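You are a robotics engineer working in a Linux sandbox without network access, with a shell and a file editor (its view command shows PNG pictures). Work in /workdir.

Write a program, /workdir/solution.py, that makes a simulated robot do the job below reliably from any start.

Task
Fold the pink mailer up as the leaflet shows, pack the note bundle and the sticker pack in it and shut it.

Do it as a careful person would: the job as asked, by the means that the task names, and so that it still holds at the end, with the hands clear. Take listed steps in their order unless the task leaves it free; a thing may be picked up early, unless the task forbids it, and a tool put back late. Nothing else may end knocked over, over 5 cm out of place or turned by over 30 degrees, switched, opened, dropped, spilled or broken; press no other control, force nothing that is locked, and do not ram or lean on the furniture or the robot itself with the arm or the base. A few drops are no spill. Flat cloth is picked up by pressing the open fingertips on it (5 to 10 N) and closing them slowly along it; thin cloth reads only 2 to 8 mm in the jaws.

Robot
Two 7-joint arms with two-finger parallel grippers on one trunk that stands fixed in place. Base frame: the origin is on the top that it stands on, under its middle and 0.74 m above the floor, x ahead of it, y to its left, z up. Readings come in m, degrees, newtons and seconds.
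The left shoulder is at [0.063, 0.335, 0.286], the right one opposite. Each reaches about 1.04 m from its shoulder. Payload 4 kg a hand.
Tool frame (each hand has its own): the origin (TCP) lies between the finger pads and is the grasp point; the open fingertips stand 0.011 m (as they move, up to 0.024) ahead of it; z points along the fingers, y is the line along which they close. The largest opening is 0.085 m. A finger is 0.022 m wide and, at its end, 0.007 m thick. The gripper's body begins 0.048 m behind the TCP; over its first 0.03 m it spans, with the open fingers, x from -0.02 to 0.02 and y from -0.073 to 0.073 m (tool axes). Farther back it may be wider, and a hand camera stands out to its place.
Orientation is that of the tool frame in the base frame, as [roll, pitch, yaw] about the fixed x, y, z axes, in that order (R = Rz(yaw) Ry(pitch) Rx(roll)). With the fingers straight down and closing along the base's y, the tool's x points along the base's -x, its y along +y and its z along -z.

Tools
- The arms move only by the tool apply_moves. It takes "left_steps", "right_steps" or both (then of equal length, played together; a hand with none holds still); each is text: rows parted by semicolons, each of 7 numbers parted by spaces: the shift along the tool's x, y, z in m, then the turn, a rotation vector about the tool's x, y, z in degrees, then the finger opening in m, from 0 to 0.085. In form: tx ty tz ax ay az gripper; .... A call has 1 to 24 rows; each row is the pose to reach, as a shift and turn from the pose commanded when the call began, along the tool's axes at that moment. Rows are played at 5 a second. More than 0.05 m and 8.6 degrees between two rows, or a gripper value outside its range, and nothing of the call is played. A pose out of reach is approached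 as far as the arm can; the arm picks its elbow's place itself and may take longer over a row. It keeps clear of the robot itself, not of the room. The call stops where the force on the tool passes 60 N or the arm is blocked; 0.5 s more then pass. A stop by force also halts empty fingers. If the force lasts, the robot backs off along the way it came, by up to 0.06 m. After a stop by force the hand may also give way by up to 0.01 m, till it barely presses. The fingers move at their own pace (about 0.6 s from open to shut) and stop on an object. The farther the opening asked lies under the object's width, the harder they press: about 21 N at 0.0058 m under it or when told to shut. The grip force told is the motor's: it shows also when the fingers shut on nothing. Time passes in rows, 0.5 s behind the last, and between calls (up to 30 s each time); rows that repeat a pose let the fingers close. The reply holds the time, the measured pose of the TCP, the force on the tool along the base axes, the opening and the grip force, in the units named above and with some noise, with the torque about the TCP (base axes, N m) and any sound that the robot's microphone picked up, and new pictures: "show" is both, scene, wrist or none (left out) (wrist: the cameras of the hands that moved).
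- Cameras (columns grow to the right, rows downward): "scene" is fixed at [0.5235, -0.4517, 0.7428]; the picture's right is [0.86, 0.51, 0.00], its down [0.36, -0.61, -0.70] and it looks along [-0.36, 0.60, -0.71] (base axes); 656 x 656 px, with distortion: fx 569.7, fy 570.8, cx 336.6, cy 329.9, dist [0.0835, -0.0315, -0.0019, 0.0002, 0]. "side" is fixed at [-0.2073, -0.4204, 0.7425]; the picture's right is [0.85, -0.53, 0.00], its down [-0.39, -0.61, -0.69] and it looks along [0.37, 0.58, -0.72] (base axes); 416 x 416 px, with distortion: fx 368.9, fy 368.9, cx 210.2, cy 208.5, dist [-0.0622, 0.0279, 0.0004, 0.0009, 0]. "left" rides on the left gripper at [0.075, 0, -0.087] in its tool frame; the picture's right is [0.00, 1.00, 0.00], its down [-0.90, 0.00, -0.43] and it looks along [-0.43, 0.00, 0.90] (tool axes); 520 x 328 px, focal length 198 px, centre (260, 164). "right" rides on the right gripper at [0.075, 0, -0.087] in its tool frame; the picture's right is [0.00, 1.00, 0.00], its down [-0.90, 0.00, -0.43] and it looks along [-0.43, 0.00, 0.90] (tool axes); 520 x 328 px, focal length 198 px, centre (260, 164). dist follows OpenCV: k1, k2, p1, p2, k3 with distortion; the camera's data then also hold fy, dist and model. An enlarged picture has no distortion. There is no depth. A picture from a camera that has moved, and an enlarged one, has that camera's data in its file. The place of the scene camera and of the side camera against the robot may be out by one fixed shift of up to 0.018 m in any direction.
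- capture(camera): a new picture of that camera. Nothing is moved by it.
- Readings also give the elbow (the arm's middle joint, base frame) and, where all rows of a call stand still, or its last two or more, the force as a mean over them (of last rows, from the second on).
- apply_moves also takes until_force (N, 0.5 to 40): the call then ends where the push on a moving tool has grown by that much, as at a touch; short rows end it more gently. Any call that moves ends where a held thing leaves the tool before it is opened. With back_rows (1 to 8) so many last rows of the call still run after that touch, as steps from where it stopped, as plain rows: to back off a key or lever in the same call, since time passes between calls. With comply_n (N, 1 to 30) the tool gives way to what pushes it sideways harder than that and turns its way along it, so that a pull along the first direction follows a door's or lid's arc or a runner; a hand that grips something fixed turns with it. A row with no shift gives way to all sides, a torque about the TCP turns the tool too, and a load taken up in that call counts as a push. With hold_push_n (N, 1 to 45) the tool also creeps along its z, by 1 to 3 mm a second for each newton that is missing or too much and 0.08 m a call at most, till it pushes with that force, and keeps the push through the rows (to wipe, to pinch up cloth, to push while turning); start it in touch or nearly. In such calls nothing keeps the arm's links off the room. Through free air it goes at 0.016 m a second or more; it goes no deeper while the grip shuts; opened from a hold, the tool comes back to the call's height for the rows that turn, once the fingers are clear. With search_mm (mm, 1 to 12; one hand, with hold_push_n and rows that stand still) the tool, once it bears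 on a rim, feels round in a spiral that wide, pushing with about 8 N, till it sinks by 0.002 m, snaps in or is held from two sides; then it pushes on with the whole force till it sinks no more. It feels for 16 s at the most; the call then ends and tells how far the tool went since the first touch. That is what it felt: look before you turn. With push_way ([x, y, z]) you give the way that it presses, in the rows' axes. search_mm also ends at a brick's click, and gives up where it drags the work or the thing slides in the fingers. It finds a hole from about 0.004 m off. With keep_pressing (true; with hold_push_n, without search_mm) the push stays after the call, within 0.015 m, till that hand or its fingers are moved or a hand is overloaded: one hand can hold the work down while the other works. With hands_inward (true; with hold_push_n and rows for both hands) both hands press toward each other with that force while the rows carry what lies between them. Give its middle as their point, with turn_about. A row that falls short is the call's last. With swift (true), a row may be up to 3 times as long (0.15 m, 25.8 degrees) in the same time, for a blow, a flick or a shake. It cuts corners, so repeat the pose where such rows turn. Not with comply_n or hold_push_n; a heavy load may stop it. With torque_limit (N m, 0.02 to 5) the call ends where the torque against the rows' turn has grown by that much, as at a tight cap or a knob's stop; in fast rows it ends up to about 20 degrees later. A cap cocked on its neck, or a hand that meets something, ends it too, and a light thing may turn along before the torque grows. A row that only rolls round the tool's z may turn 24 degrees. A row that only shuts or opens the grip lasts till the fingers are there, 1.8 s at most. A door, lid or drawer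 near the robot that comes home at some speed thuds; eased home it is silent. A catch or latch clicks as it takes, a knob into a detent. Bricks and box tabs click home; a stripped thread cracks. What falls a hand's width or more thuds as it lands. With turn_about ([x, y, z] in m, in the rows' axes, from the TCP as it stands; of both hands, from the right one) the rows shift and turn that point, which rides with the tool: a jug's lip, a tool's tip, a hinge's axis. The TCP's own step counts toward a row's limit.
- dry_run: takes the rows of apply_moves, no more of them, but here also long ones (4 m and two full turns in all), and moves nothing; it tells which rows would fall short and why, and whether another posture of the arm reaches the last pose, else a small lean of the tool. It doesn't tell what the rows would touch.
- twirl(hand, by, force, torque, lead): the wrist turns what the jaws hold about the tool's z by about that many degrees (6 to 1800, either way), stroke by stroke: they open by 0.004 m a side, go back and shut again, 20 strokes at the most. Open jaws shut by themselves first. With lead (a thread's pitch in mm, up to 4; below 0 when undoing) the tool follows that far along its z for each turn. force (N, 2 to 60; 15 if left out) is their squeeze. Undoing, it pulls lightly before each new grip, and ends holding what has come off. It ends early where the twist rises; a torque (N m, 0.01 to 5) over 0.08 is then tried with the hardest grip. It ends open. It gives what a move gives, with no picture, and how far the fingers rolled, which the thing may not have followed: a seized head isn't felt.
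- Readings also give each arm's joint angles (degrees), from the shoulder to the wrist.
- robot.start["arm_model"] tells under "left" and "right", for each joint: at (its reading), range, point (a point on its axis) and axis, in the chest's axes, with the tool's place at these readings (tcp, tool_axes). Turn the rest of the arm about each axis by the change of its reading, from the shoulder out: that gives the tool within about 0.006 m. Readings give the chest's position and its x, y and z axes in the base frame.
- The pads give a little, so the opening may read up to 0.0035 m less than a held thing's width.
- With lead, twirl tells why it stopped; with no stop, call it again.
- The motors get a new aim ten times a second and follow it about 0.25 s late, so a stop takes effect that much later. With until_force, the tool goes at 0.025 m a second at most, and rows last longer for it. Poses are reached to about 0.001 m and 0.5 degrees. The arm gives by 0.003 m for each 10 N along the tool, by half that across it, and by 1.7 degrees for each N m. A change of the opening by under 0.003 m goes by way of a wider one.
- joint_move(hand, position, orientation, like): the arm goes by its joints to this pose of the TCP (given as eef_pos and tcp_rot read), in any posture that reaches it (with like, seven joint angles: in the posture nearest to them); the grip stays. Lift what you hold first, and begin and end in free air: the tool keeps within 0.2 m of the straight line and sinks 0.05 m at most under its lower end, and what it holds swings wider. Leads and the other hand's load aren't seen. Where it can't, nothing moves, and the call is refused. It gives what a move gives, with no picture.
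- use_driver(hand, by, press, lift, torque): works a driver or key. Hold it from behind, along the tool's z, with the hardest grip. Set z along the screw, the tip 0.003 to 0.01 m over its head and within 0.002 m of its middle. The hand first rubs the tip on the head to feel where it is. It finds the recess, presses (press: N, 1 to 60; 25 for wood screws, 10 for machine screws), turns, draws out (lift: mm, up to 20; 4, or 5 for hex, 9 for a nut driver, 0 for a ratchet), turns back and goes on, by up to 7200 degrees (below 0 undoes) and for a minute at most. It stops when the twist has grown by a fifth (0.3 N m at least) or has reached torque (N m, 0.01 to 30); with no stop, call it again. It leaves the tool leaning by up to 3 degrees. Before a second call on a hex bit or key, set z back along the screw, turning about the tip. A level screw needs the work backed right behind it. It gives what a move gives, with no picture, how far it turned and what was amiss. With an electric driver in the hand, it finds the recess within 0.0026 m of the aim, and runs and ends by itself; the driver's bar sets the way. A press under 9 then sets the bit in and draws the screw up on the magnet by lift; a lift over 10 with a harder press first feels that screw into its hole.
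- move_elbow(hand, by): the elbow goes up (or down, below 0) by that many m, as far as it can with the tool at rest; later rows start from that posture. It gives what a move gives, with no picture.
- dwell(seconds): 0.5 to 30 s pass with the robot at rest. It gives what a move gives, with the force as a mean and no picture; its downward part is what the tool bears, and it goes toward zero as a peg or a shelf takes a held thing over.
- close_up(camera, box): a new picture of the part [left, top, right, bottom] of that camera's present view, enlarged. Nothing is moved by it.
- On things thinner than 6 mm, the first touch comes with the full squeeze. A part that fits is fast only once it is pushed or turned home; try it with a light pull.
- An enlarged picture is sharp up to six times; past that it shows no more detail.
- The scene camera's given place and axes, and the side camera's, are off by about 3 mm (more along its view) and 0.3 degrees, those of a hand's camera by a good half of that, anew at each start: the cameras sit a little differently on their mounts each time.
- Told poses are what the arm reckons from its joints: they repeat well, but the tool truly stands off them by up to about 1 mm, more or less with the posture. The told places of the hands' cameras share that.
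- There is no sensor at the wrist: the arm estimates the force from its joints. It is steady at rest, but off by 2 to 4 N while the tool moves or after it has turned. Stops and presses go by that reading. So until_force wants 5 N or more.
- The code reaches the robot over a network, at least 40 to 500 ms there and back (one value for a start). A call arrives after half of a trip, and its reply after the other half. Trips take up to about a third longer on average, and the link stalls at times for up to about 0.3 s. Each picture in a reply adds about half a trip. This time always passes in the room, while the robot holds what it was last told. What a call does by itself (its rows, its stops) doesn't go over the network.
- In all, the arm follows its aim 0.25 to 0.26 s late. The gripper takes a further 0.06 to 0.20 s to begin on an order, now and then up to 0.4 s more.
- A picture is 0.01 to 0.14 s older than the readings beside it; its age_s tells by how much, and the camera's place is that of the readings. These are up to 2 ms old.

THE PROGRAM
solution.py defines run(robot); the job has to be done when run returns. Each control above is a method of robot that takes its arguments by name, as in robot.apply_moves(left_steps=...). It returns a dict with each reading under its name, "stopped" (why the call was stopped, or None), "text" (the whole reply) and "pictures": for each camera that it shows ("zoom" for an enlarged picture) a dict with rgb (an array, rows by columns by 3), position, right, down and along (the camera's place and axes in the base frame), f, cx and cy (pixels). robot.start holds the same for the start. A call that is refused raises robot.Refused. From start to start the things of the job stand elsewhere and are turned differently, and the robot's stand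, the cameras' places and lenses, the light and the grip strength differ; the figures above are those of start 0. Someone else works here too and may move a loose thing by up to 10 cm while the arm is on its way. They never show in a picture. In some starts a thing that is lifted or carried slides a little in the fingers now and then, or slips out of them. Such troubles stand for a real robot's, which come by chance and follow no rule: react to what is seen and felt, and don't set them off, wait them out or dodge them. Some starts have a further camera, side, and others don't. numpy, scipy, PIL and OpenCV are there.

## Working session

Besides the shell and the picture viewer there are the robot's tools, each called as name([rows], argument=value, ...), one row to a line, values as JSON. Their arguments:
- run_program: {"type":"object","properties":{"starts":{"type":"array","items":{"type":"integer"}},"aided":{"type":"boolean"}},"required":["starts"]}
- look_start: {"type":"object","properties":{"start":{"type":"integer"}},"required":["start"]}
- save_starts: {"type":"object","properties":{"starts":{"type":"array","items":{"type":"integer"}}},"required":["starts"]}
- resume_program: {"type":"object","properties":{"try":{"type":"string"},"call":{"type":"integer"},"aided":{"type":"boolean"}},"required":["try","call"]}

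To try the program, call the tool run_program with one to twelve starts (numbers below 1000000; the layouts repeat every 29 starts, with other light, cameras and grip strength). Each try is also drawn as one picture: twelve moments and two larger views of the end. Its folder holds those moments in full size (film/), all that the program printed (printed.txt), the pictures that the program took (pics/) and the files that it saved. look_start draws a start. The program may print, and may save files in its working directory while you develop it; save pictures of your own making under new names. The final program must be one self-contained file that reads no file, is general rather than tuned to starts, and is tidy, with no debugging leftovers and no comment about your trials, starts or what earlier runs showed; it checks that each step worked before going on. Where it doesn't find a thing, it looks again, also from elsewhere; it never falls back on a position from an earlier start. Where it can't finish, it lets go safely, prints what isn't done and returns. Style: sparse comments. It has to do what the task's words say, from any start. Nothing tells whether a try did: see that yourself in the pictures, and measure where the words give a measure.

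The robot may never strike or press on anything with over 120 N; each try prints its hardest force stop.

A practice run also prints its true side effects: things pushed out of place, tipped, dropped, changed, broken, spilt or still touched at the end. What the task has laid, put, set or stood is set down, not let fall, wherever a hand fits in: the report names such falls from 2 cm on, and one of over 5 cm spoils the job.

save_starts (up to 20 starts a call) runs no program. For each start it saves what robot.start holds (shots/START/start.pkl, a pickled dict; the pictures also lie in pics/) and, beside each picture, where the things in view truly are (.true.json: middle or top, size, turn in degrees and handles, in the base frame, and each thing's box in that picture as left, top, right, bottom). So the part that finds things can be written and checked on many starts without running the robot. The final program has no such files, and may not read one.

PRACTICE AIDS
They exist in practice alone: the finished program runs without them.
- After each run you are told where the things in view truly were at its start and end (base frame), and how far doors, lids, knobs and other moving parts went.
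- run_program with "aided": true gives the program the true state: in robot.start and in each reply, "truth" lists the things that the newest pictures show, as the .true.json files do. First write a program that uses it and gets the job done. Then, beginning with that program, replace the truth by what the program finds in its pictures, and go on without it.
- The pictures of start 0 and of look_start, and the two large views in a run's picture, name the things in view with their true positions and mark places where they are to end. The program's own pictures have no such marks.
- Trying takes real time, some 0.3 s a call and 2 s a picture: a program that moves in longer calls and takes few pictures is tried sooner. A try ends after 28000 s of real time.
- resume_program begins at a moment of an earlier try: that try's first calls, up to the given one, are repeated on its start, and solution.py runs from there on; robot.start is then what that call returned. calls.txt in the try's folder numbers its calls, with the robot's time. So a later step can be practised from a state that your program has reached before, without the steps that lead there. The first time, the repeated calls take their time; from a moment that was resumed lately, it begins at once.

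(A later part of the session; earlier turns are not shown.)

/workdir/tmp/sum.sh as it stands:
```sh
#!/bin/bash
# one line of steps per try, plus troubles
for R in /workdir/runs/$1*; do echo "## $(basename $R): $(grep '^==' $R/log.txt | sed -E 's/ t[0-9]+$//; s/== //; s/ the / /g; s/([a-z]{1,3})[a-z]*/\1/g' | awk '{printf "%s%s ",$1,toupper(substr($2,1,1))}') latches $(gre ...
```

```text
truly, at the end (base frame, m): pink mailer middle [0.207, -0.001, 0.001], turned 90.0 degrees; note bundle middle [0.213, 0.035, 0.011], turned -179.0 degrees; pink mailer inside top [0.203, -0.001, 0.002], turned 90.0 degrees; sticker pack middle [0.217, -0.033, 0.011], turned 5.0 degrees; pink mailer left wall top middle [0.207, -0.085, 0.058], turned to 93.2 degrees (shut 90.0, open 0.0); pink mailer right wall top middle [0.206, 0.082, 0.058], turned to 93.6 degrees (shut 90.0, open 0.0); pink mailer right front ear middle [0.239, 0.082, 0.029], turned to 89.5 degrees (shut 90.0, open 0.0); pink mailer left lid wing middle [0.207, -0.08, 0.035], turned to 88.0 degrees (shut 90.0, open 0.0); pink mailer right lid wing middle [0.207, 0.077, 0.035], turned to 87.7 degrees (shut 90.0, open 0.0); pink mailer left outer wall middle [0.207, -0.087, 0.03], turned to 89.6 degrees (shut 90.0, open 0.0); pink mailer right outer wall middle [0.206, 0.085, 0.03], turned to 89.6 degrees (shut 90.0, open 0.0); pink mailer left inner wall middle [0.207, -0.083, 0.03], turned to 87.0 degrees (shut 90.0, open 0.0); pink mailer right inner wall middle [0.206, 0.08, 0.03], turned to 86.8 degrees (shut 90.0, open 0.0); pink mailer left back ear middle [0.175, -0.085, 0.028], turned to 89.5 degrees (shut 90.0, open 0.0); pink mailer lid middle [0.206, -0.001, 0.057], turned to 91.3 degrees (shut 90.0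, open 0.0); pink mailer tuck flap middle [0.26, -0.001, 0.03], turned to 88.2 degrees (shut 90.0, open 0.0)
truly, parts that move: pink mailer tuck flap turns from 90 (shut) to 0 (open) degrees: -0 at the start, -0 to 109.9 on the way, 88.2 at the end; pink mailer left lid wing turns from 90 (shut) to 0 (open) degrees: 0 at the start, 0 to 91.6 on the way, 88 at the end; pink mailer lid turns from 90 (shut) to 0 (open) degrees: -0 at the start, -60.9 to 91.3 on the way, 91.3 at the end; pink mailer back wall turns from 90 (shut) to 0 (open) degrees: 0 at the start, 0 to 147.6 on the way, 90 at the end; pink mailer right lid wing turns from 90 (shut) to 0 (open) degrees: 0 at the start, 0 to 92.8 on the way, 87.7 at the end; pink mailer left back ear turns from 90 (shut) to 0 (open) degrees: 0 at the start, -24 to 154.4 on the way, 89.5 at the end; pink mailer right back ear turns from 90 (shut) to 0 (open) degrees: 0 at the start, -24 to 155.8 on the way, 89.5 at the end; pink mailer left outer wall turns from 90 (shut) to 0 (open) degrees: 0 at the start, -0.2 to 90.5 on the way, 89.6 at the end

start 99: the program ran to its end; ended at 583 s after 284 calls; force stops 1, the hardest at 60 N; side effects: none; picture: runs/077_start99/film.png
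truly, at the start (base frame, m): pink mailer middle [0.189, -0.017, 0.001], turned 66.0 degrees; note bundle middle [0.193, -0.307, 0.009], turned -119.0 degrees; pink mailer inside top [0.185, -0.015, 0.002], turned 66.0 degrees; sticker pack middle [0.177, 0.257, 0.009], turned 144.0 degrees; pink mailer right front ear middle [0.308, 0.049, 0.001], turned to -0.0 degrees (shut 90.0, open 0.0); pink mailer right inner wall middle [0.259, 0.144, 0.001], turned to 0.0 degrees (shut 90.0, open 0.0); pink mailer right wall top middle [0.247, 0.117, 0.001], turned to 0.0 degrees (shut 90.0, open 0.0); pink mailer right outer wall middle [0.235, 0.088, 0.001], turned to -0.0 degrees (shut 90.0, open 0.0); pink mailer front wall middle [0.266, -0.05, 0.001], turned to 0.0 degrees (shut 90.0, open 0.0); pink mailer right back ear middle [0.156, 0.115, 0.001], turned to 0.0 degrees (shut 90.0, open 0.0); pink mailer left front ear middle [0.222, -0.149, 0.001], turned to -0.0 degrees (shut 90.0, open 0.0); pink mailer back wall middle [0.112, 0.017, 0.001], turned to -0.0 degrees (shut 90.0, open 0.0)
truly, at the end (base frame, m): pink mailer middle [0.205, 0.0, 0.001], turned 89.0 degrees; note bundle middle [0.199, -0.036, 0.011], turned 180.0 degrees; pink mailer inside top [0.201, 0.0, 0.002], turned 89.0 degrees; pink mailer right wall top middle [0.206, 0.084, 0.058], turned to 92.5 degrees (shut 90.0, open 0.0); pink mailer left wall top middle [0.204, -0.083, 0.058], turned to 89.4 degrees (shut 90.0, open 0.0); pink mailer right front ear middle [0.24, 0.083, 0.03], turned to 89.5 degrees (shut 90.0, open 0.0); pink mailer left front ear middle [0.237, -0.084, 0.03], turned to 89.5 degrees (shut 90.0, open 0.0); pink mailer right lid wing middle [0.207, 0.079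, 0.035], turned to 87.7 degrees (shut 90.0, open 0.0); pink mailer left lid wing middle [0.205, -0.078, 0.035], turned to 88.6 degrees (shut 90.0, open 0.0); pink mailer right outer wall middle [0.206, 0.086, 0.03], turned to 89.6 degrees (shut 90.0, open 0.0); pink mailer left outer wall middle [0.204, -0.086, 0.03], turned to 89.5 degrees (shut 90.0, open 0.0); pink mailer right inner wall middle [0.206, 0.082, 0.03], turned to 87.9 degrees (shut 90.0, open 0.0); pink mailer left inner wall middle [0.204, -0.081, 0.03], turned to 90.2 degrees (shut 90.0, open 0.0); pink mailer right back ear middle [0.175, 0.084, 0.028], turned to 89.5 degrees (shut 90.0, open 0.0); pink mailer left back ear middle [0.173, -0.083, 0.028], turned to 89.5 degrees (shut 90.0, open 0.0); pink mailer lid middle [0.205, 0.0, 0.057], turned to 90.4 degrees (shut 90.0, open 0.0)
truly, parts that move: pink mailer right front ear turns from 90 (shut) to 0 (open) degrees: -0 at the start, -25.5 to 155 on the way, 89.5 at the end; pink mailer right inner wall turns from 90 (shut) to 0 (open) degrees: 0 at the start, 0 to 129.7 on the way, 87.9 at the end; pink mailer right wall top turns from 90 (shut) to 0 (open) degrees: 0 at the start, 0 to 92.8 on the way, 92.5 at the end; pink mailer right outer wall turns from 90 (shut) to 0 (open) degrees: -0 at the start, -0.2 to 90.5 on the way, 89.6 at the end; pink mailer front wall turns from 90 (shut) to 0 (open) degrees: 0 at the start, 0 to 148.1 on the way, 85.7 at the end; pink mailer right back ear turns from 90 (shut) to 0 (open) degrees: 0 at the start, -22.8 to 153.2 on the way, 89.5 at the end; pink mailer left front ear turns from 90 (shut) to 0 (open) degrees: -0 at the start, -25.5 to 154.9 on the way, 89.5 at the end; pink mailer back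 wall turns from 90 (shut) to 0 (open) degrees: -0 at the start, -0 to 147.2 on the way, 90.8 at the end

start 100: the program ran to its end; ended at 737 s after 316 calls; force stops 1, the hardest at 60 N; side effects: none; picture: runs/077_start100/film.png
truly, at the start (base frame, m): pink mailer middle [0.13, -0.135, 0.001], turned -101.0 degrees; note bundle middle [0.171, 0.278, 0.009], turned -125.0 degrees; pink mailer inside top [0.134, -0.136, 0.002], turned -101.0 degrees; sticker pack middle [0.217, -0.364, 0.009], turned 57.0 degrees; leaflet middle [0.515, -0.099, 0.133], turned -90.0 degrees; pink mailer tuck flap middle [0.374, -0.183, 0.001], turned to -0.0 degrees (shut 90.0, open 0.0); pink mailer left lid wing middle [0.316, -0.071, 0.001], turned to 0.0 degrees (shut 90.0, open 0.0); pink mailer lid middle [0.295, -0.168, 0.001], turned to -0.0 degrees (shut 90.0, open 0.0); pink mailer left back ear middle [0.233, -0.045, 0.001], turned to 0.0 degrees (shut 90.0, open 0.0); pink mailer back wall middle [0.213, -0.152, 0.001], turned to -0.0 degrees (shut 90.0, open 0.0); pink mailer right lid wing middle [0.278, -0.265, 0.001], turned to 0.0 degrees (shut 90.0, open 0.0); pink mailer left outer wall middle [0.153, -0.023, 0.001], turned to -0.0 degrees (shut 90.0, open 0.0); pink mailer left wall top middle [0.159, 0.007, 0.001], turned to 0.0 degrees (shut 90.0, open 0.0); pink mailer right back ear middle [0.191, -0.257, 0.001], turned to 0.0 degrees (shut 90.0, open 0.0); pink mailer left inner wall middle [0.165, 0.037, 0.001], turned to 0.0 degrees (shut 90.0, open 0.0); pink mailer right outer wall middle [0.108, -0.247, 0.001], turned to -0.0 degrees (shut 90.0, open 0.0)
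truly, at the end (base frame, m): pink mailer middle [0.209, 0.004, 0.001], turned 90.0 degrees; note bundle middle [0.208, -0.029, 0.011], turned -180.0 degrees; sticker pack middle [0.209, 0.04, 0.011], turned -1.0 degrees; pink mailer right wall top middle [0.208, 0.088, 0.058], turned to 92.9 degrees (shut 90.0, open 0.0); pink mailer left wall top middle [0.209, -0.08, 0.058], turned to 87.2 degrees (shut 90.0, open 0.0); pink mailer right front ear middle [0.241, 0.088, 0.029], turned to 89.5 degrees (shut 90.0, open 0.0); pink mailer left front ear middle [0.242, -0.079, 0.029], turned to 89.5 degrees (shut 90.0, open 0.0); pink mailer right lid wing middle [0.209, 0.083, 0.035], turned to 87.7 degrees (shut 90.0, open 0.0); pink mailer left lid wing middle [0.21, -0.074, 0.035], turned to 88.6 degrees (shut 90.0, open 0.0); pink mailer right outer wall middle [0.208, 0.09, 0.03], turned to 89.6 degrees (shut 90.0, open 0.0); pink mailer right inner wall middle [0.208, 0.086, 0.03], turned to 87.5 degrees (shut 90.0, open 0.0); pink mailer left outer wall middle [0.209, -0.082, 0.03], turned to 89.5 degrees (shut 90.0, open 0.0); pink mailer left inner wall middle [0.209, -0.077, 0.03], turned to 92.4 degrees (shut 90.0, open 0.0); pink mailer right back ear middle [0.177, 0.087, 0.028], turned to 89.5 degrees (shut 90.0, open 0.0); pink mailer left back ear middle [0.178, -0.08, 0.028], turned to 89.5 degrees (shut 90.0, open 0.0); pink mailer lid middle [0.208, 0.004, 0.057], turned to 90.6 degrees (shut 90.0, open 0.0)
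truly, parts that move: pink mailer tuck flap turns from 90 (shut) to 0 (open) degrees: -0 at the start, -0 to 109.8 on the way, 88.9 at the end; pink mailer left lid wing turns from 90 (shut) to 0 (open) degrees: 0 at the start, -0.2 to 90.9 on the way, 88.6 at the end; pink mailer lid turns from 90 (shut) to 0 (open) degrees: -0 at the start, -58.5 to 90.6 on the way, 90.6 at the end; pink mailer left back ear turns from 90 (shut) to 0 (open) degrees: 0 at the start, -19.1 to 155.5 on the way, 89.5 at the end; pink mailer back wall turns from 90 (shut) to 0 (open) degrees: -0 at the start, -0 to 145.9 on the way, 90.7 at the end; pink mailer right lid wing turns from 90 (shut) to 0 (open) degrees: 0 at the start, -0.4 to 92.3 on the way, 87.7 at the end; pink mailer left outer wall turns from 90 (shut) to 0 (open) degrees: -0 at the start, -0.2 to 90.5 on the way, 89.5 at the end; pink mailer left wall top turns from 90 (shut) to 0 (open) degrees: 0 at the start, -0.3 to 88.7 on the way, 87.2 at the end

start 101: the program ran to its end; ended at 628 s after 302 calls; force stops 1, the hardest at 60 N; side effects: none; picture: runs/077_start101/film.png
truly, at the start (base frame, m): pink mailer middle [0.192, 0.043, 0.001], turned 91.0 degrees; note bundle middle [0.097, -0.192, 0.009], turned -105.0 degrees; pink mailer inside top [0.188, 0.043, 0.002], turned 91.0 degrees; sticker pack middle [0.293, 0.305, 0.009], turned 49.0 degrees; pink mailer left front ear middle [0.276, -0.063, 0.001], turned to -0.0 degrees (shut 90.0, open 0.0); pink mailer front wall middle [0.276, 0.045, 0.001], turned to 0.0 degrees (shut 90.0, open 0.0); pink mailer left wall top middle [0.194, -0.102, 0.001], turned to 0.0 degrees (shut 90.0, open 0.0); pink mailer left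 inner wall middle [0.195, -0.132, 0.001], turned to 0.0 degrees (shut 90.0, open 0.0); pink mailer left outer wall middle [0.194, -0.071, 0.001], turned to -0.0 degrees (shut 90.0, open 0.0); pink mailer right front ear middle [0.272, 0.153, 0.001], turned to -0.0 degrees (shut 90.0, open 0.0); pink mailer right inner wall middle [0.188, 0.219, 0.001], turned to 0.0 degrees (shut 90.0, open 0.0); pink mailer right wall top middle [0.189, 0.189, 0.001], turned to 0.0 degrees (shut 90.0, open 0.0); pink mailer right outer wall middle [0.189, 0.158, 0.001], turned to -0.0 degrees (shut 90.0, open 0.0); pink mailer left back ear middle [0.111, -0.066, 0.001], turned to 0.0 degrees (shut 90.0, open 0.0)
truly, at the end (base frame, m): pink mailer middle [0.209, 0.003, 0.001], turned 95.0 degrees; note bundle middle [0.201, -0.034, 0.011], turned -175.0 degrees; pink mailer inside top [0.205, 0.002, 0.002], turned 95.0 degrees; sticker pack middle [0.183, 0.033, 0.011], turned -176.0 degrees; pink mailer left wall top middle [0.217, -0.081, 0.058], turned to 92.7 degrees (shut 90.0, open 0.0); pink mailer right wall top middle [0.201, 0.086, 0.058], turned to 92.5 degrees (shut 90.0, open 0.0); pink mailer left front ear middle [0.249, -0.078, 0.029], turned to 89.5 degrees (shut 90.0, open 0.0); pink mailer left lid wing middle [0.217, -0.075, 0.035], turned to 88.1 degrees (shut 90.0, open 0.0); pink mailer left outer wall middle [0.217, -0.083, 0.03], turned to 89.6 degrees (shut 90.0, open 0.0); pink mailer right lid wing middle [0.203, 0.081, 0.035], turned to 87.7 degrees (shut 90.0, open 0.0); pink mailer left inner wall middle [0.216, -0.078, 0.03], turned to 87.3 degrees (shut 90.0, open 0.0); pink mailer right outer wall middle [0.201, 0.088, 0.03], turned to 89.6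 degrees (shut 90.0, open 0.0); pink mailer right inner wall middle [0.202, 0.084, 0.03], turned to 87.9 degrees (shut 90.0, open 0.0); pink mailer left back ear middle [0.186, -0.084, 0.027], turned to 89.5 degrees (shut 90.0, open 0.0); pink mailer lid middle [0.209, 0.003, 0.057], turned to 90.4 degrees (shut 90.0, open 0.0); pink mailer tuck flap middle [0.263, 0.008, 0.03], turned to 89.1 degrees (shut 90.0, open 0.0)
truly, parts that move: pink mailer left front ear turns from 90 (shut) to 0 (open) degrees: -0 at the start, -25.2 to 154.3 on the way, 89.5 at the end; pink mailer front wall turns from 90 (shut) to 0 (open) degrees: 0 at the start, 0 to 148 on the way, 87.7 at the end; pink mailer left wall top turns from 90 (shut) to 0 (open) degrees: 0 at the start, -0.1 to 94.2 on the way, 92.7 at the end; pink mailer left inner wall turns from 90 (shut) to 0 (open) degrees: 0 at the start, 0 to 133.4 on the way, 87.3 at the end; pink mailer left outer wall turns from 90 (shut) to 0 (open) degrees: -0 at the start, -0.2 to 90.6 on the way, 89.6 at the end; pink mailer right front ear turns from 90 (shut) to 0 (open) degrees: -0 at the start, -25.2 to 155.4 on the way, 89.5 at the end; pink mailer right inner wall turns from 90 (shut) to 0 (open) degrees: 0 at the start, 0 to 129.8 on the way, 87.9 at the end; pink mailer right wall top turns from 90 (shut) to 0 (open) degrees: 0 at the start, -0.3 to 92.6 on the way, 92.5 at the end

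start 103: the program ran to its end; ended at 659 s after 296 calls; force stops 0; side effects: none; picture: runs/077_start103/film.png
truly, at the start (base frame, m): pink mailer middle [0.128, -0.114, 0.001], turned -101.0 degrees; note bundle middle [0.21, 0.207, 0.009], turned 96.0 degrees; pink mailer inside top [0.132, -0.115, 0.002], turned -101.0 degrees; sticker pack middle [0.234, -0.424, 0.009], turned -81.0 degrees; leaflet middle [0.504, -0.172, 0.133], turned -92.0 degrees; pink mailer left lid wing middle [0.314, -0.051, 0.001], turned to 0.0 degrees (shut 90.0, open 0.0); pink mailer tuck flap middle [0.371, -0.163, 0.001], turned to -0.0 degrees (shut 90.0, open 0.0); pink mailer lid middle [0.293, -0.147, 0.001], turned to -0.0 degrees (shut 90.0, open 0.0); pink mailer left back ear middle [0.23, -0.025, 0.001], turned to 0.0 degrees (shut 90.0, open 0.0); pink mailer back wall middle [0.211, -0.131, 0.001], turned to -0.0 degrees (shut 90.0, open 0.0); pink mailer left outer wall middle [0.15, -0.002, 0.001], turned to -0.0 degrees (shut 90.0, open 0.0); pink mailer right lid wing middle [0.275, -0.244, 0.001], turned to 0.0 degrees (shut 90.0, open 0.0); pink mailer left wall top middle [0.157, 0.028, 0.001], turned to 0.0 degrees (shut 90.0, open 0.0); pink mailer left inner wall middle [0.162, 0.058, 0.001], turned to 0.0 degrees (shut 90.0, open 0.0); pink mailer right back ear middle [0.188, -0.236, 0.001], turned to 0.0 degrees (shut 90.0, open 0.0)
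truly, at the end (base frame, m): pink mailer middle [0.225, -0.008, 0.001], turned 103.0 degrees; note bundle middle [0.229, 0.029, 0.011], turned -168.0 degrees; sticker pack middle [0.246, -0.041, 0.011], turned -164.0 degrees; pink mailer left wall top middle [0.244, -0.09, 0.058], turned to 87.9 degrees (shut 90.0, open 0.0); pink mailer left lid wing middle [0.246, -0.083, 0.044], turned to 88.7 degrees (shut 90.0, open 0.0); pink mailer right wall top middle [0.207, 0.074, 0.058], turned to 94.1 degrees (shut 90.0, open 0.0); pink mailer left front ear middle [0.276, -0.083, 0.03], turned to 89.5 degrees (shut 90.0, open 0.0); pink mailer left outer wall middle [0.244, -0.092, 0.03], turned to 89.5 degrees (shut 90.0, open 0.0); pink mailer right lid wing middle [0.212, 0.069, 0.044], turned to 87.7 degrees (shut 90.0, open 0.0); pink mailer right front ear middle [0.24, 0.081, 0.03], turned to 89.5 degrees (shut 90.0, open 0.0); pink mailer left back ear middle [0.214, -0.097, 0.027], turned to 89.5 degrees (shut 90.0, open 0.0); pink mailer right outer wall middle [0.207, 0.076, 0.03], turned to 89.6 degrees (shut 90.0, open 0.0); pink mailer lid middle [0.225, -0.008, 0.064], turned to 81.9 degrees (shut 90.0, open 0.0); pink mailer right inner wall middle [0.208, 0.071, 0.03], turned to 86.4 degrees (shut 90.0, open 0.0); pink mailer tuck flap middle [0.279, 0.004, 0.045], turned to 95.4 degrees (shut 90.0, open 0.0); pink mailer right back ear middle [0.177, 0.067, 0.027], turned to 89.5 degrees (shut 90.0, open 0.0)
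truly, parts that move: pink mailer left lid wing turns from 90 (shut) to 0 (open) degrees: 0 at the start, -0.3 to 91.9 on the way, 88.7 at the end; pink mailer tuck flap turns from 90 (shut) to 0 (open) degrees: -0 at the start, -0 to 111.3 on the way, 95.4 at the end; pink mailer lid turns from 90 (shut) to 0 (open) degrees: -0 at the start, -58.9 to 87.2 on the way, 81.9 at the end; pink mailer left back ear turns from 90 (shut) to 0 (open) degrees: 0 at the start, -21.9 to 152.5 on the way, 89.5 at the end; pink mailer back wall turns from 90 (shut) to 0 (open) degrees: -0 at the start, -0 to 146.9 on the way, 91.1 at the end; pink mailer left outer wall turns from 90 (shut) to 0 (open) degrees: -0 at the start, -0 to 90.5 on the way, 89.5 at the end; pink mailer right lid wing turns from 90 (shut) to 0 (open) degrees: 0 at the start, 0 to 92.2 on the way, 87.7 at the end; pink mailer left wall top turns from 90 (shut) to 0 (open) degrees: 0 at the start, 0 to 89.1 on the way, 87.9 at the end
```

```bash
cd /workdir; tmp/sum.sh $(ls -t runs | head -1 | cut -c1-3)
```

```text
## 077_start100: finF movN movN turB raiF briB raiB briM folI folI locR locL locL pacN pacS lowL tucI  latches 3
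While trying to move the note bundle out of the way: it has moved.
While trying to lock the left side wall: a move was stopped: stopped in row 8 (left hand): the force on the tool passed its limit at 60 N (the readings are from after the
DONE
## 077_start101: finF movN movS raiF briB raiB raiB briM folI folI locR locL pacN pacS lowL tucI  latches 2
While trying to raise the back wall: a move was stopped: stopped in row 8 (right hand): the force on the tool passed its limit at 60 N (the readings are from after the st
247 UNSEEN (222 4 89) [0.2 0.4 0.3] 0.93 nin s[0 1 0]
DONE
## 077_start103: finF movN finN turB raiF briB raiB briM folI folI locR locL pacN pacS lowL tucI  latches 4
22 SEE (128 -114 -101) [0.9 0.4 0.1] 0.97 nLOST s[1 -1 -2]
DONE
## 077_start88: finF movS raiF briB raiB briM folI folI locR locL pacN pacS lowL tucI  latches 2
DONE
## 077_start93: finF movN movS  latches 0
Stuck no hand has room to move the sticker pack
## 077_start95: finF movN movS finS turB raiF briB raiB briM folI folI locR locL pacN pacS lowL tucI  latches 3
42 SEE (133 -3 -99) [0.4 0.7 -0.3] 0.97 n[2 2 -1] sLOST
DONE
## 077_start96: finF movS raiF briB raiB briM folI folI locR locL pacN pacS lowL tucI  latches 3
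DONE
## 077_start97: finF movS raiF briB raiB briM folI folI locR locL pacN pacS lowL tucI  latches 3
DONE
## 077_start98: finF movN finN turB raiF briB raiB raiB briM folI folI locR locL pacN pacS lowL tucI  latches 2
25 SEE (132 -33 -88) [-0.1 -0.6 -0. ] 0.96 nLOST s[0 -2 -1]
While trying to raise the back wall: a move was stopped: stopped in row 8 (right hand): the force on the tool passed its limit at 60 N (the readings are from after the st
DONE
## 077_start99: finF movS raiF briB raiB raiB briM folI folI locR locL pacN pacS lowL tucI  latches 4
While trying to raise the back wall: a move was stopped: stopped in row 8 (right hand): the force on the tool passed its limit at 60 N (the readings are from after the st
190 SEE (223 1 88) [3.1 -0.3 -0. ] 0.93 nLOST s[0 -1 0]
DONE
```

```bash
cd /workdir && ls && wc -l src/*.py && ls -t runs | head -15 && cat mk.sh && cat tmp/sum.sh tmp/lg.sh
```

```text
exp
log.txt
mk.sh
old
pics
runs
shots
solution.py
src
src_bak_0330
src_bak_0620
start0
tmp
  130 src/10_math.py
   88 src/20_body.py
  104 src/30_card.py
  212 src/40_arms.py
  397 src/50_sight.py
  204 src/60_paths.py
   87 src/65_choose.py
  429 src/70_job.py
   98 src/dev.py
 1749 total
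077_start95
077_start98
077_start100
077_start103
077_start101
077_start97
077_start96
077_start99
077_start88
077_start93
076_start88
075_start88
074_start88
069_start88
069_start91
#!/bin/bash
cd /workdir; cat src/[0-8]*.py src/dev.py "$@" > solution.py
#!/bin/bash
# one line of steps per try, plus troubles
for R in /workdir/runs/$1*; do echo "## $(basename $R): $(grep '^==' $R/log.txt | sed -E 's/ t[0-9]+$//; s/== //; s/ the / /g; s/([a-z]{1,3})[a-z]*/\1/g' | awk '{printf "%s%s ",$1,toupper(substr($2,1,1))}') latches $(grep -c ' latch ' $R/log.txt)"; grep -E 'While|Stuck|DONE|Trace|Error|UNSEEN|LOST|thud|tilt' $R/log.txt | sed -E 's/\[ +/[/g; s/  +/ /g' | cut -c1-${W:-170} | uniq | head -${N:-8}; done
#!/bin/bash
# lg.sh runprefix [grep pattern]
for R in /workdir/runs/$1*; do echo "## $(basename $R)"; cat $R/log.txt | sed -E 's/ w0.0//g; s/ w85.[0-9]//g; s/ z1 t0//; s/\[ +/[/g; s/  +/ /g; /LOOK/s/ l\[.*\] \(/ (/; s/; the commanded pose is now the measured one//' | grep -E "${2:-.}" | cut -c1-${W:-230}; done
```

```bash
cd /workdir && cat src/70_job.py
```

```text
# ---------------------------------------------------------------- the job

TRIES = 5
ALL_TRIES = 45
BITES = (0, -1.5, 1.5, -2.5, 2.5)
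CREASE_TIME = 14
LIFT_SLIP = 1.2
LID = ['lid', 'flap', ('wing', 1), ('wing', -1)]


def side_wall(side):
    return {(name, side): 90 for name in ('outer', 'rim', 'inner', 'front ear', 'back ear')}


class Job(Tracker):
    def __init__(self, robot):
        super().__init__()
        self.robot = robot
        self.arms = Arms(robot)
        self.clicks = {1: [], -1: []}
        self.spurned = []
        self.repeats = 0

    def steps(self):
        """Each step's name, whether it is done, and the way to do it."""
        for name in ITEMS:
            yield 'find the ' + name, name not in self.missing(), partial(self.inspect, name)
            yield 'move the %s out of the way' % name, self.is_clear(name), partial(self.clear_away, name)
        yield 'turn the blank', self.frame.yaw > -40 or self.angle('front') > RAISED, self.turn_blank
        yield 'raise the front wall', self.angle('front') > RAISED, self.raise_front_wall
        yield ('bring the back wall within reach', self.angle('back') > RAISED or self.frame.offset(BACK_SPOT) < 16,
               partial(self.carry_blank, BACK_SPOT, FLAT_LANE))
        yield 'raise the back wall', self.angle('back') > RAISED, self.raise_back_wall
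        yield ('bring the mailer between the hands', self.gape() < 70 or self.frame.offset(WORK_SPOT) < 16,
               partial(self.carry_blank, WORK_SPOT, RAISED_LANE))
        for side, word in SIDES:
            yield 'fold in the %s ears' % word, self.ears_are_in(side), partial(self.fold_ears, side)
        for side, word in SIDES[::-1]:
            yield 'lock the %s side wall' % word, ('outer', side) in self.locked, partial(self.roll_side, side)
        for name in ITEMS:
            yield 'pack the ' + name, name in self.packed, partial(self.pack, name)
        yield 'lower the lid with its wings inside', self.lid_is_down(), self.lower_lid
        yield 'tuck in the flap', self.flap_is_in() and self.gape() < 7, self.tuck_flap

    def undone(self):
        if not self.frame:
            return [('find the flat mailer', self.survey)]
        return [(what, act) for what, done, act in self.steps() if not done]

    def work(self):
        """Do the first step that is not seen to be done, till there is none."""
        tried = []
        while undone := self.undone():
            what, act = undone[0]
            self.repeats = self.repeats + 1 if what in tried[-1:] else 0
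            if self.repeats == TRIES or len(tried) == ALL_TRIES:
                raise Stuck('could not ' + what)
            tried.append(what)
            self.attempt(what, act)

    def attempt(self, what, act):
        try:
            if act():
                return
        except Trouble as trouble:
            print('While trying to %s: %s.' % (what, trouble))
            self.let_go()
        if self.frame:
            self.inspect()
            self.note_locks()

    def is_erect(self):
        return all(('outer', side) in self.locked for side in (1, -1))

    def is_clear(self, name):
        if name not in self.items or self.is_erect():
            return True
        return gap(item_balls(name, self.items[name]), sweep(self.frame, self.angles)) > (0 if self.angles else 0.004)

    def ears_are_in(self, side):
        return min(self.angle(('front ear', side)), self.angle(('back ear', side))) > 50 or self.angle(('outer', side)) > 30

    def lid_is_down(self):
        return self.gape() < 48 and min(self.angle(('wing', side)) for side in (1, -1)) > 55

    def flap_is_in(self):
        _, y, z = self.flap_edge()
        return y > -64 and z < 50 and self.lid_is_down()

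    def note_locks(self):
        """A side wall is locked once it stays upright after both tabs clicked, or after being pressed home again."""
        for side, clicks in self.clicks.items():
            if self.angle(('outer', side)) < 78:
                clicks.clear()
            elif sum(clicks) >= 2 or len(clicks) >= 2:
                self.lock(side_wall(side))
        if self.is_erect():
            self.lock({'front': WALL_REST, 'back': WALL_REST})
        if self.lid_is_down():
            self.lock({('wing', side): 88 for side in (1, -1)})

    def obstacles(self, but=None):
        return [card_balls(self.frame, self.angles)] + [item_balls(*item) for item in self.items.items() if item[0] != but]

    def travel(self, goals, floor=0.035, but=None):
        self.arms.travel(goals, self.obstacles(but) + [self.clutter] if self.frame else [], floor)

    def views(self):
        body = np.vstack([FIXTURES] + [arm_balls(hand, self.arms.measured(hand)) for hand in HANDS])
        return [View(camera, self.robot.capture(camera=camera)['pictures'][camera], body, mount)
                for camera, mount in self.mounts.items()]

    def survey(self):
        views = []
        for poses in (*SURVEY, REST, AWAY):
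            self.travel(poses, 0.2)
            views = views[-3:] + self.views()
            if len(views) > 3 and self.discover(views):
                return True
        raise Stuck('the flat mailer is nowhere to be seen')

    def inspect(self, wanted=None):
        """Look at the work, and from further places till the mailer and the wanted item are in sight."""
        views = []
        for poses in (REST, *SURVEY, AWAY, FAR):
            try:
                self.travel(poses, 0.08)
            except Trouble:
                self.let_go()
            views += self.views()
            if self.track(views) and wanted not in self.missing():
                return True
        raise Stuck('the %s is nowhere to be seen' % (wanted or 'mailer'))

    def confirm(self):
        """See that the mailer still lies where the step was planned."""
        planned = self.frame
        self.track(self.views(), glimpse=True)
        if self.frame.offset(planned) > 8:
            raise Trouble('the mailer has moved')
        self.frame = planned

    def arrive(self, goals):
        self.travel(goals)
        self.confirm()

    def let_go(self):
        """Set down what is held and draw both hands back."""
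        arms = self.arms
        arms.resync(HANDS)
        if arms.laden and arms.measured(arms.laden).width > 0.038:
            pose = arms.aim[arms.laden]
            with suppress(Trouble):
                arms.move({arms.laden: pose.raised(8 - pose.tip[2] / MM)}, step=8, until_force=10)
        arms.laden = None
        for hand in HANDS:
            pose = arms.measured(hand)
            if pose.tip[2] < 0.16:
                pose = pose.opened(min(85, pose.width / MM + 12))
                with suppress(Trouble):
                    arms.move({hand: [pose, pose, pose.backed(70)]}, step=15)

    def pin(self, hand, ready, hold, over=None):
        self.arrive({hand: ready, OTHER[hand]: over or hold.raised(12)})
        if over:
            self.arms.move({OTHER[hand]: hold.raised(12)}, step=20)
        self.arms.move({hand: ready, OTHER[hand]: hold.pressing(30)}, step=6)
        self.check('pinned')
        if abs(self.arms.measured(OTHER[hand]).tip[2] - hold.tip[2] - 0.001) > 0.005:
            raise Trouble('the holding finger met something else than the card')
        self.arms.anchor(OTHER[hand], 36)

    def lift_edge(self, hand, path):
        """Each further try bites a little less or more into the edge."""
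        bite = unit(path[1].p - path[0].p) * BITES[self.repeats] * MM
        self.arms.move({hand: [pose.shifted(bite) for pose in path]}, step=5)
        self.check('lift')

    def turn_blank(self):
        """Turn the flat blank between two fingertips, till its front wall is clear of the robot."""
        frames = glide(self.frame, FRONT_SPOT, FLAT_LANE)
        self.arrive({hand: peg(hand, self.frame, 7).raised(15) for hand in HANDS})
        self.arms.move({hand: [peg(hand, self.frame, 7), peg(hand, self.frame)] for hand in HANDS}, step=4)
        self.check('pegs')
        self.arms.move({hand: [peg(hand, frame) for frame in frames] for hand in HANDS}, step=6)
        self.check('turned')
        self.frame = FRONT_SPOT
        self.arms.move({hand: [peg(hand, FRONT_SPOT, 4), peg(hand, FRONT_SPOT, 4).raised(30)] for hand in HANDS})

    def carry_blank(self, spot, lane):
        arms = self.arms
        hand, path = choose_carry(glide(self.frame, spot, lane))
        top = self.frame.at((0, -56.3 * cos(self.angle('front')), 0)) - self.frame.at((0, 0, 0))
        over = path[0].opened(36).shifted(0.7 * top)
        self.arrive({hand: over.raised(42), OTHER[hand]: AWAY[OTHER[hand]]})
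        arms.move({hand: [over, path[0].opened(20), path[0]]}, step=25, hold=3)
        self.check('grip')
        if arms.measured(hand).width < 0.0008:
            raise Trouble('the fingers missed the front wall')
        arms.move({hand: path[1:]}, step=20)
        self.check('carried')
        self.frame = spot
        arms.grip({hand: 25})
        arms.move({hand: path[-1].opened(25).raised(45)})

    def raise_front_wall(self):
        arms = self.arms
        hand, hold, (ready, lift, under, fold, leave) = choose_front_wall(self.frame)
        self.pin(hand, ready, hold)
        self.expect({'front': 80, ('front ear', 1): -5, ('front ear', -1): -5})
        self.lift_edge(hand, lift)
        arms.move({hand: under}, step=20)
        arms.move({hand: fold})
        arms.wait(CREASE_TIME)
        self.check('over')
        arms.move({hand: leave})
        arms.move({OTHER[hand]: hold.raised(25)})

    def raise_back_wall(self):
        arms = self.arms
        ready, lift, scoop, fold, leave = back_wall_paths(self.frame)
        over, hold = (self.frame.pose(tip, -90, (24, -16)) for tip in ((10, -4, 80), (0, -14, 2.5)))
        self.pin('left', ready, hold, over)
        self.expect({'back': 82, 'lid': -22, 'flap': 16, 'front': 82, ('back ear', 1): -5, ('back ear', -1): -5})
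        self.lift_edge('left', lift)
        arms.move({'left': scoop}, step=20, hold=15)
        self.check('scoop')
        arms.move({'left': fold[:7]}, step=15)
        self.check('behind')
        arms.move({'left': fold[7:]}, step=15)
        arms.wait(CREASE_TIME)
        self.check('over')
        arms.move({'left': leave[:-2]}, step=5)
        arms.move({'left': leave[-2:]}, step=20)
        arms.move({'right': [hold.raised(12), over]}, step=20)

    def fold_ears(self, side):
        arms, hand = self.arms, HANDS[side < 0]
        hold = base_hold(self.frame, side)
        ready, fold, leave = front_ear_paths(self.frame, side)
        self.pin(hand, ready, hold)
        self.expect({('front ear', side): 78, ('back ear', side): 78})
        arms.move({hand: fold}, hold=15)
        self.check('ear')
        arms.move({hand: leave}, step=8)
        behind, fold, leave = back_ear_paths(self.frame, side)
        arms.move({hand: behind}, step=25)
        arms.move({hand: fold}, step=15, hold=15)
        self.check('ear')
        arms.move({hand: leave}, step=8)
        arms.move({OTHER[hand]: hold.raised(25)})

    def roll_side(self, side):
        arms, hand = self.arms, HANDS[side < 0]
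        hold = base_hold(self.frame, side)
        ready, lift, under, roll, _ = side_wall_paths(self.frame, side)
        strokes = squaring_path(self.frame, side)
        raised = self.angle(('outer', side)) > 30
        self.pin(hand, roll[2] if raised else strokes[0], hold)
        if not raised:
            arms.move({hand: strokes}, step=10)
            self.check('squared')
            if self.angle(('inner', side)) + self.angle(('outer', side)) < 15:
                arms.move({hand: [ready.raised(60), ready]})
                self.expect({('inner', side): 28})
                self.lift_edge(hand, lift)
                self.frame = self.frame.within(-side * LIFT_SLIP, 0, 0)
            arms.move({hand: under[0].raised(30)}, step=20)
            self.confirm()
            if self.angle(('inner', side)) + self.angle(('outer', side)) < 15:
                raise Trouble('its edge did not come up')
        _, _, under, roll, over = side_wall_paths(self.frame, side)
        self.expect(side_wall(side))
        arms.move({hand: roll[2:] if raised else under + roll}, step=10)
        arms.move({hand: over}, step=6)
        self.check('roll')
        presses, leave = latch_paths(self.frame, side)
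        arms.clicks = 0
        if not self.locked:
            arms.move({OTHER[hand]: ear_hold_path(self.frame, side)}, step=10)
            self.check('earhold')
        for poised, pressed in presses:
            arms.move({hand: poised}, step=8, hold=3)
            arms.move({hand: pressed}, step=4, hold=3)
            self.check('latch')
            if arms.clicks >= 2:
                break
        arms.move({hand: leave}, step=15)
        self.clicks[side].append(arms.clicks)
        arms.move({OTHER[hand]: arms.aim[OTHER[hand]].raised(33)})

    def choose_grasp(self, name, turns, targets, clearance):
        around = np.vstack(self.obstacles(name))
        for grasp in grasps(name, self.items[name], turns, targets, around[around[:, 2] > 0.004], self.clutter):
            obstacles = [FIXTURES, around, arm_balls(OTHER[grasp.hand], grasp.wait)]
            if (all(rows_between(grasp.pick, pose, 0.02) > 1 for pose in self.spurned) and self.arms.route(
                    grasp.hand, grasp.pick.raised(25), grasp.put.raised(clearance), obstacles, 0.035, True)[0] < 0.004):
                return grasp

    def move_item(self, name, grasp, clearance):
        def check_hold():
            if abs(arms.measured(hand).width / MM - width) > 4.5:
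                raise Trouble('it is not in the fingers')

        arms, planned = self.arms, self.items[name]
        hand, width, pick, put, wait = grasp
        self.handled = name
        try:
            self.arrive({hand: pick.opened(80).backed(50), OTHER[hand]: wait})
            place = self.items.get(name)
            if not place or place.offset(planned, 0) > 10 or abs(wrap(2 * (place.yaw - planned.yaw))) > 16:
                raise Trouble('it has moved')
            pick = pick.shifted((place.x - planned.x, place.y - planned.y, 0))
            if arms.move({hand: [pick.opened(width + 24).backed(25), pick.opened(width + 20)]}, step=10, until_force=10):
                raise OutOfReach('the hand met something on its way down')
        except OutOfReach:
            self.spurned.append(grasp.pick)
            raise
        self.handled = name
        arms.grip({hand: width - 14}, hold=2)
        self.check('gripped')
        check_hold()
        arms.laden = hand
        arms.move({hand: pick.opened(width - 14).raised(25)}, step=8)
        check_hold()
        self.travel({hand: put.opened(width - 14).raised(clearance)}, but=name)
        self.check('carried')
        check_hold()
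        if arms.move({hand: put.opened(width - 14).raised(-1)}, step=5, until_force=12):
            if arms.aim[hand].p[2] - put.p[2] > 0.012:
                arms.move({hand: put.opened(width - 14).raised(clearance)}, step=10)
                self.travel({hand: pick.opened(width - 14).raised(25)}, but=name)
                raise Trouble('it met something on the way down')
        self.check('down')
        arms.laden = None
        arms.grip({hand: width + 7}, hold=2)
        self.items[name] = Frame(*put.tip[:2], heading(put.R[:, 0]) + 90 * (width != ITEMS[name][1]))
        arms.move({hand: put.opened(width + 7).backed(clearance + 10)}, step=12)

    def clear_away(self, name):
        place, others = self.items[name], np.vstack(self.obstacles(name))
        others = others[others[:, 2] > 0.004]
        busy, targets = sweep(self.frame, self.angles), []
        for x, y in product(np.arange(0.14, 0.33, 0.02), np.arange(-0.46, 0.47, 0.02)):
            if abs(y) > 0.22 and gap(np.array([[x, y, 0, 0.045]]), np.vstack([busy, others])) > 0:
                for yaw in range(0, 180, 30):
                    spot = Frame(x, y, yaw)
                    balls, bare = item_balls(name, spot), self.bareness(name, spot)
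                    if gap(balls, busy) > 0.016 and gap(balls, others) > 0.025 and bare > 0.85:
                        cost = np.hypot(x - place.x, y - place.y) / 2 + 8 * (1 - bare)
                        targets += [(spot.within(0, 0, turn), 0, 0, others, cost) for turn in (0, 180)]
        grasp = self.choose_grasp(name, (0, 90, 180, 270), sorted(targets, key=lambda target: target[-1]), 28)
        if not grasp:
            raise Stuck('no hand has room to move the ' + name)
        self.move_item(name, grasp, 28)

    def pack(self, name):
        lid = card_balls(self.frame, self.angles, LID)
        targets = [(self.frame.within(half * 33, 4, turn * 90), half * turn * 12, THICK, lid, 0)
                   for half, turn in product((1, -1), (1, -1)) if all(half * place.x <= 0 for place in self.packed.values())]
        grasp = self.choose_grasp(name, (0, 180), targets, 78)
        if grasp:
            self.move_item(name, grasp, 78)
        else:
            self.clear_away(name)

    def lower_lid(self):
        def both(*stages):
            return {hand: [wing_grip(frame.within(0, 20 * np.clip((82 - stage[0]) / 38, 0, 1), 0), SIGN[hand], *stage)
                           for stage in stages] for hand in HANDS}

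        def leave_wing(hand):
            arms.grip({hand: 28})
            out = arms.aim[hand].shifted(0.04 * (Z - arms.aim[hand].R[:, 2]) / 1.85)
            arms.move({hand: [out, out.shifted(Y * 0.075 * SIGN[hand])]}, step=20)

        arms, frame, gape = self.arms, self.frame, self.gape()
        self.arrive({hand: poses[0].raised(45) for hand, poses in both((gape, 0, 64, -8)).items()})
        arms.move(both((gape, 0, 64, -8), (gape, 0, 24, -8)))
        self.check('astride')
        arms.move(both(*[(g, 0, width, -8) for g, width in np.linspace((gape, 17), (82, 0), 4)]), step=5, hold=2)
        self.check('upright')
        if min(arms.measured(hand).width for hand in HANDS) < 0.0008:
            raise Trouble('the fingers missed a wing')
        arms.move(both(*[(82, wing, 0) for wing in range(8, 97, 8)], *[(g, 92, 0) for g in np.linspace(80, 44, 8)]))
        self.check('lowered')
        self.frame = frame.within(0, 20, 0)
        self.expect({'lid': 48, 'flap': 16, ('wing', 1): 88, ('wing', -1): 88})
        hold, press = lid_paths(self.frame)
        leave_wing('right')
        self.travel({'right': hold[0]})
        arms.move({'right': hold}, step=8)
        self.check('top')
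        leave_wing('left')
        self.check('out')
        arms.move({'right': press}, step=6, hold=15)
        self.check('pressed')
        self.angles['lid'] = 82
        arms.move({'right': press[-1].raised(40)}, step=10)

    def tuck_flap(self):
        arms, hold = self.arms, rim_hold(self.frame)
        self.pin('right', flap_crease_paths(self.frame, 0)[0], hold)
        if self.angle('flap') < 42:
            _, push, leave = flap_crease_paths(self.frame, self.flap_edge()[2])
            self.expect({'lid': 53, 'flap': 60})
            arms.move({'right': push}, step=5, hold=12)
            self.check('creased')
            arms.move({'right': leave}, step=6)
            self.arrive({'right': tuck_paths(self.frame, 42, 60)[0][0].raised(30)})
            if self.angle('flap') < 42:
                raise Trouble('the flap did not take a crease')
        fold, shut = tuck_paths(self.frame, self.gape(), self.angle('flap'))
        tuck = shut if self.flap_is_in() else fold + shut
        self.travel({'right': tuck[0].raised(30)})
        self.expect({'lid': 91, 'flap': 88})
        arms.move({'right': tuck}, step=5, hold=15)
        self.check('shut')
        arms.move({'right': tuck[-1].raised(40), 'left': hold.raised(30)}, step=10)


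def run(robot):
    job = Job(robot)
    try:
        job.work()
        print('The mailer is folded, packed and shut.')
    except Stuck as reason:
        job.let_go()
        print('Stopped: %s. Not done: %s.' % (reason, '; '.join(what for what, _ in job.undone())))
```

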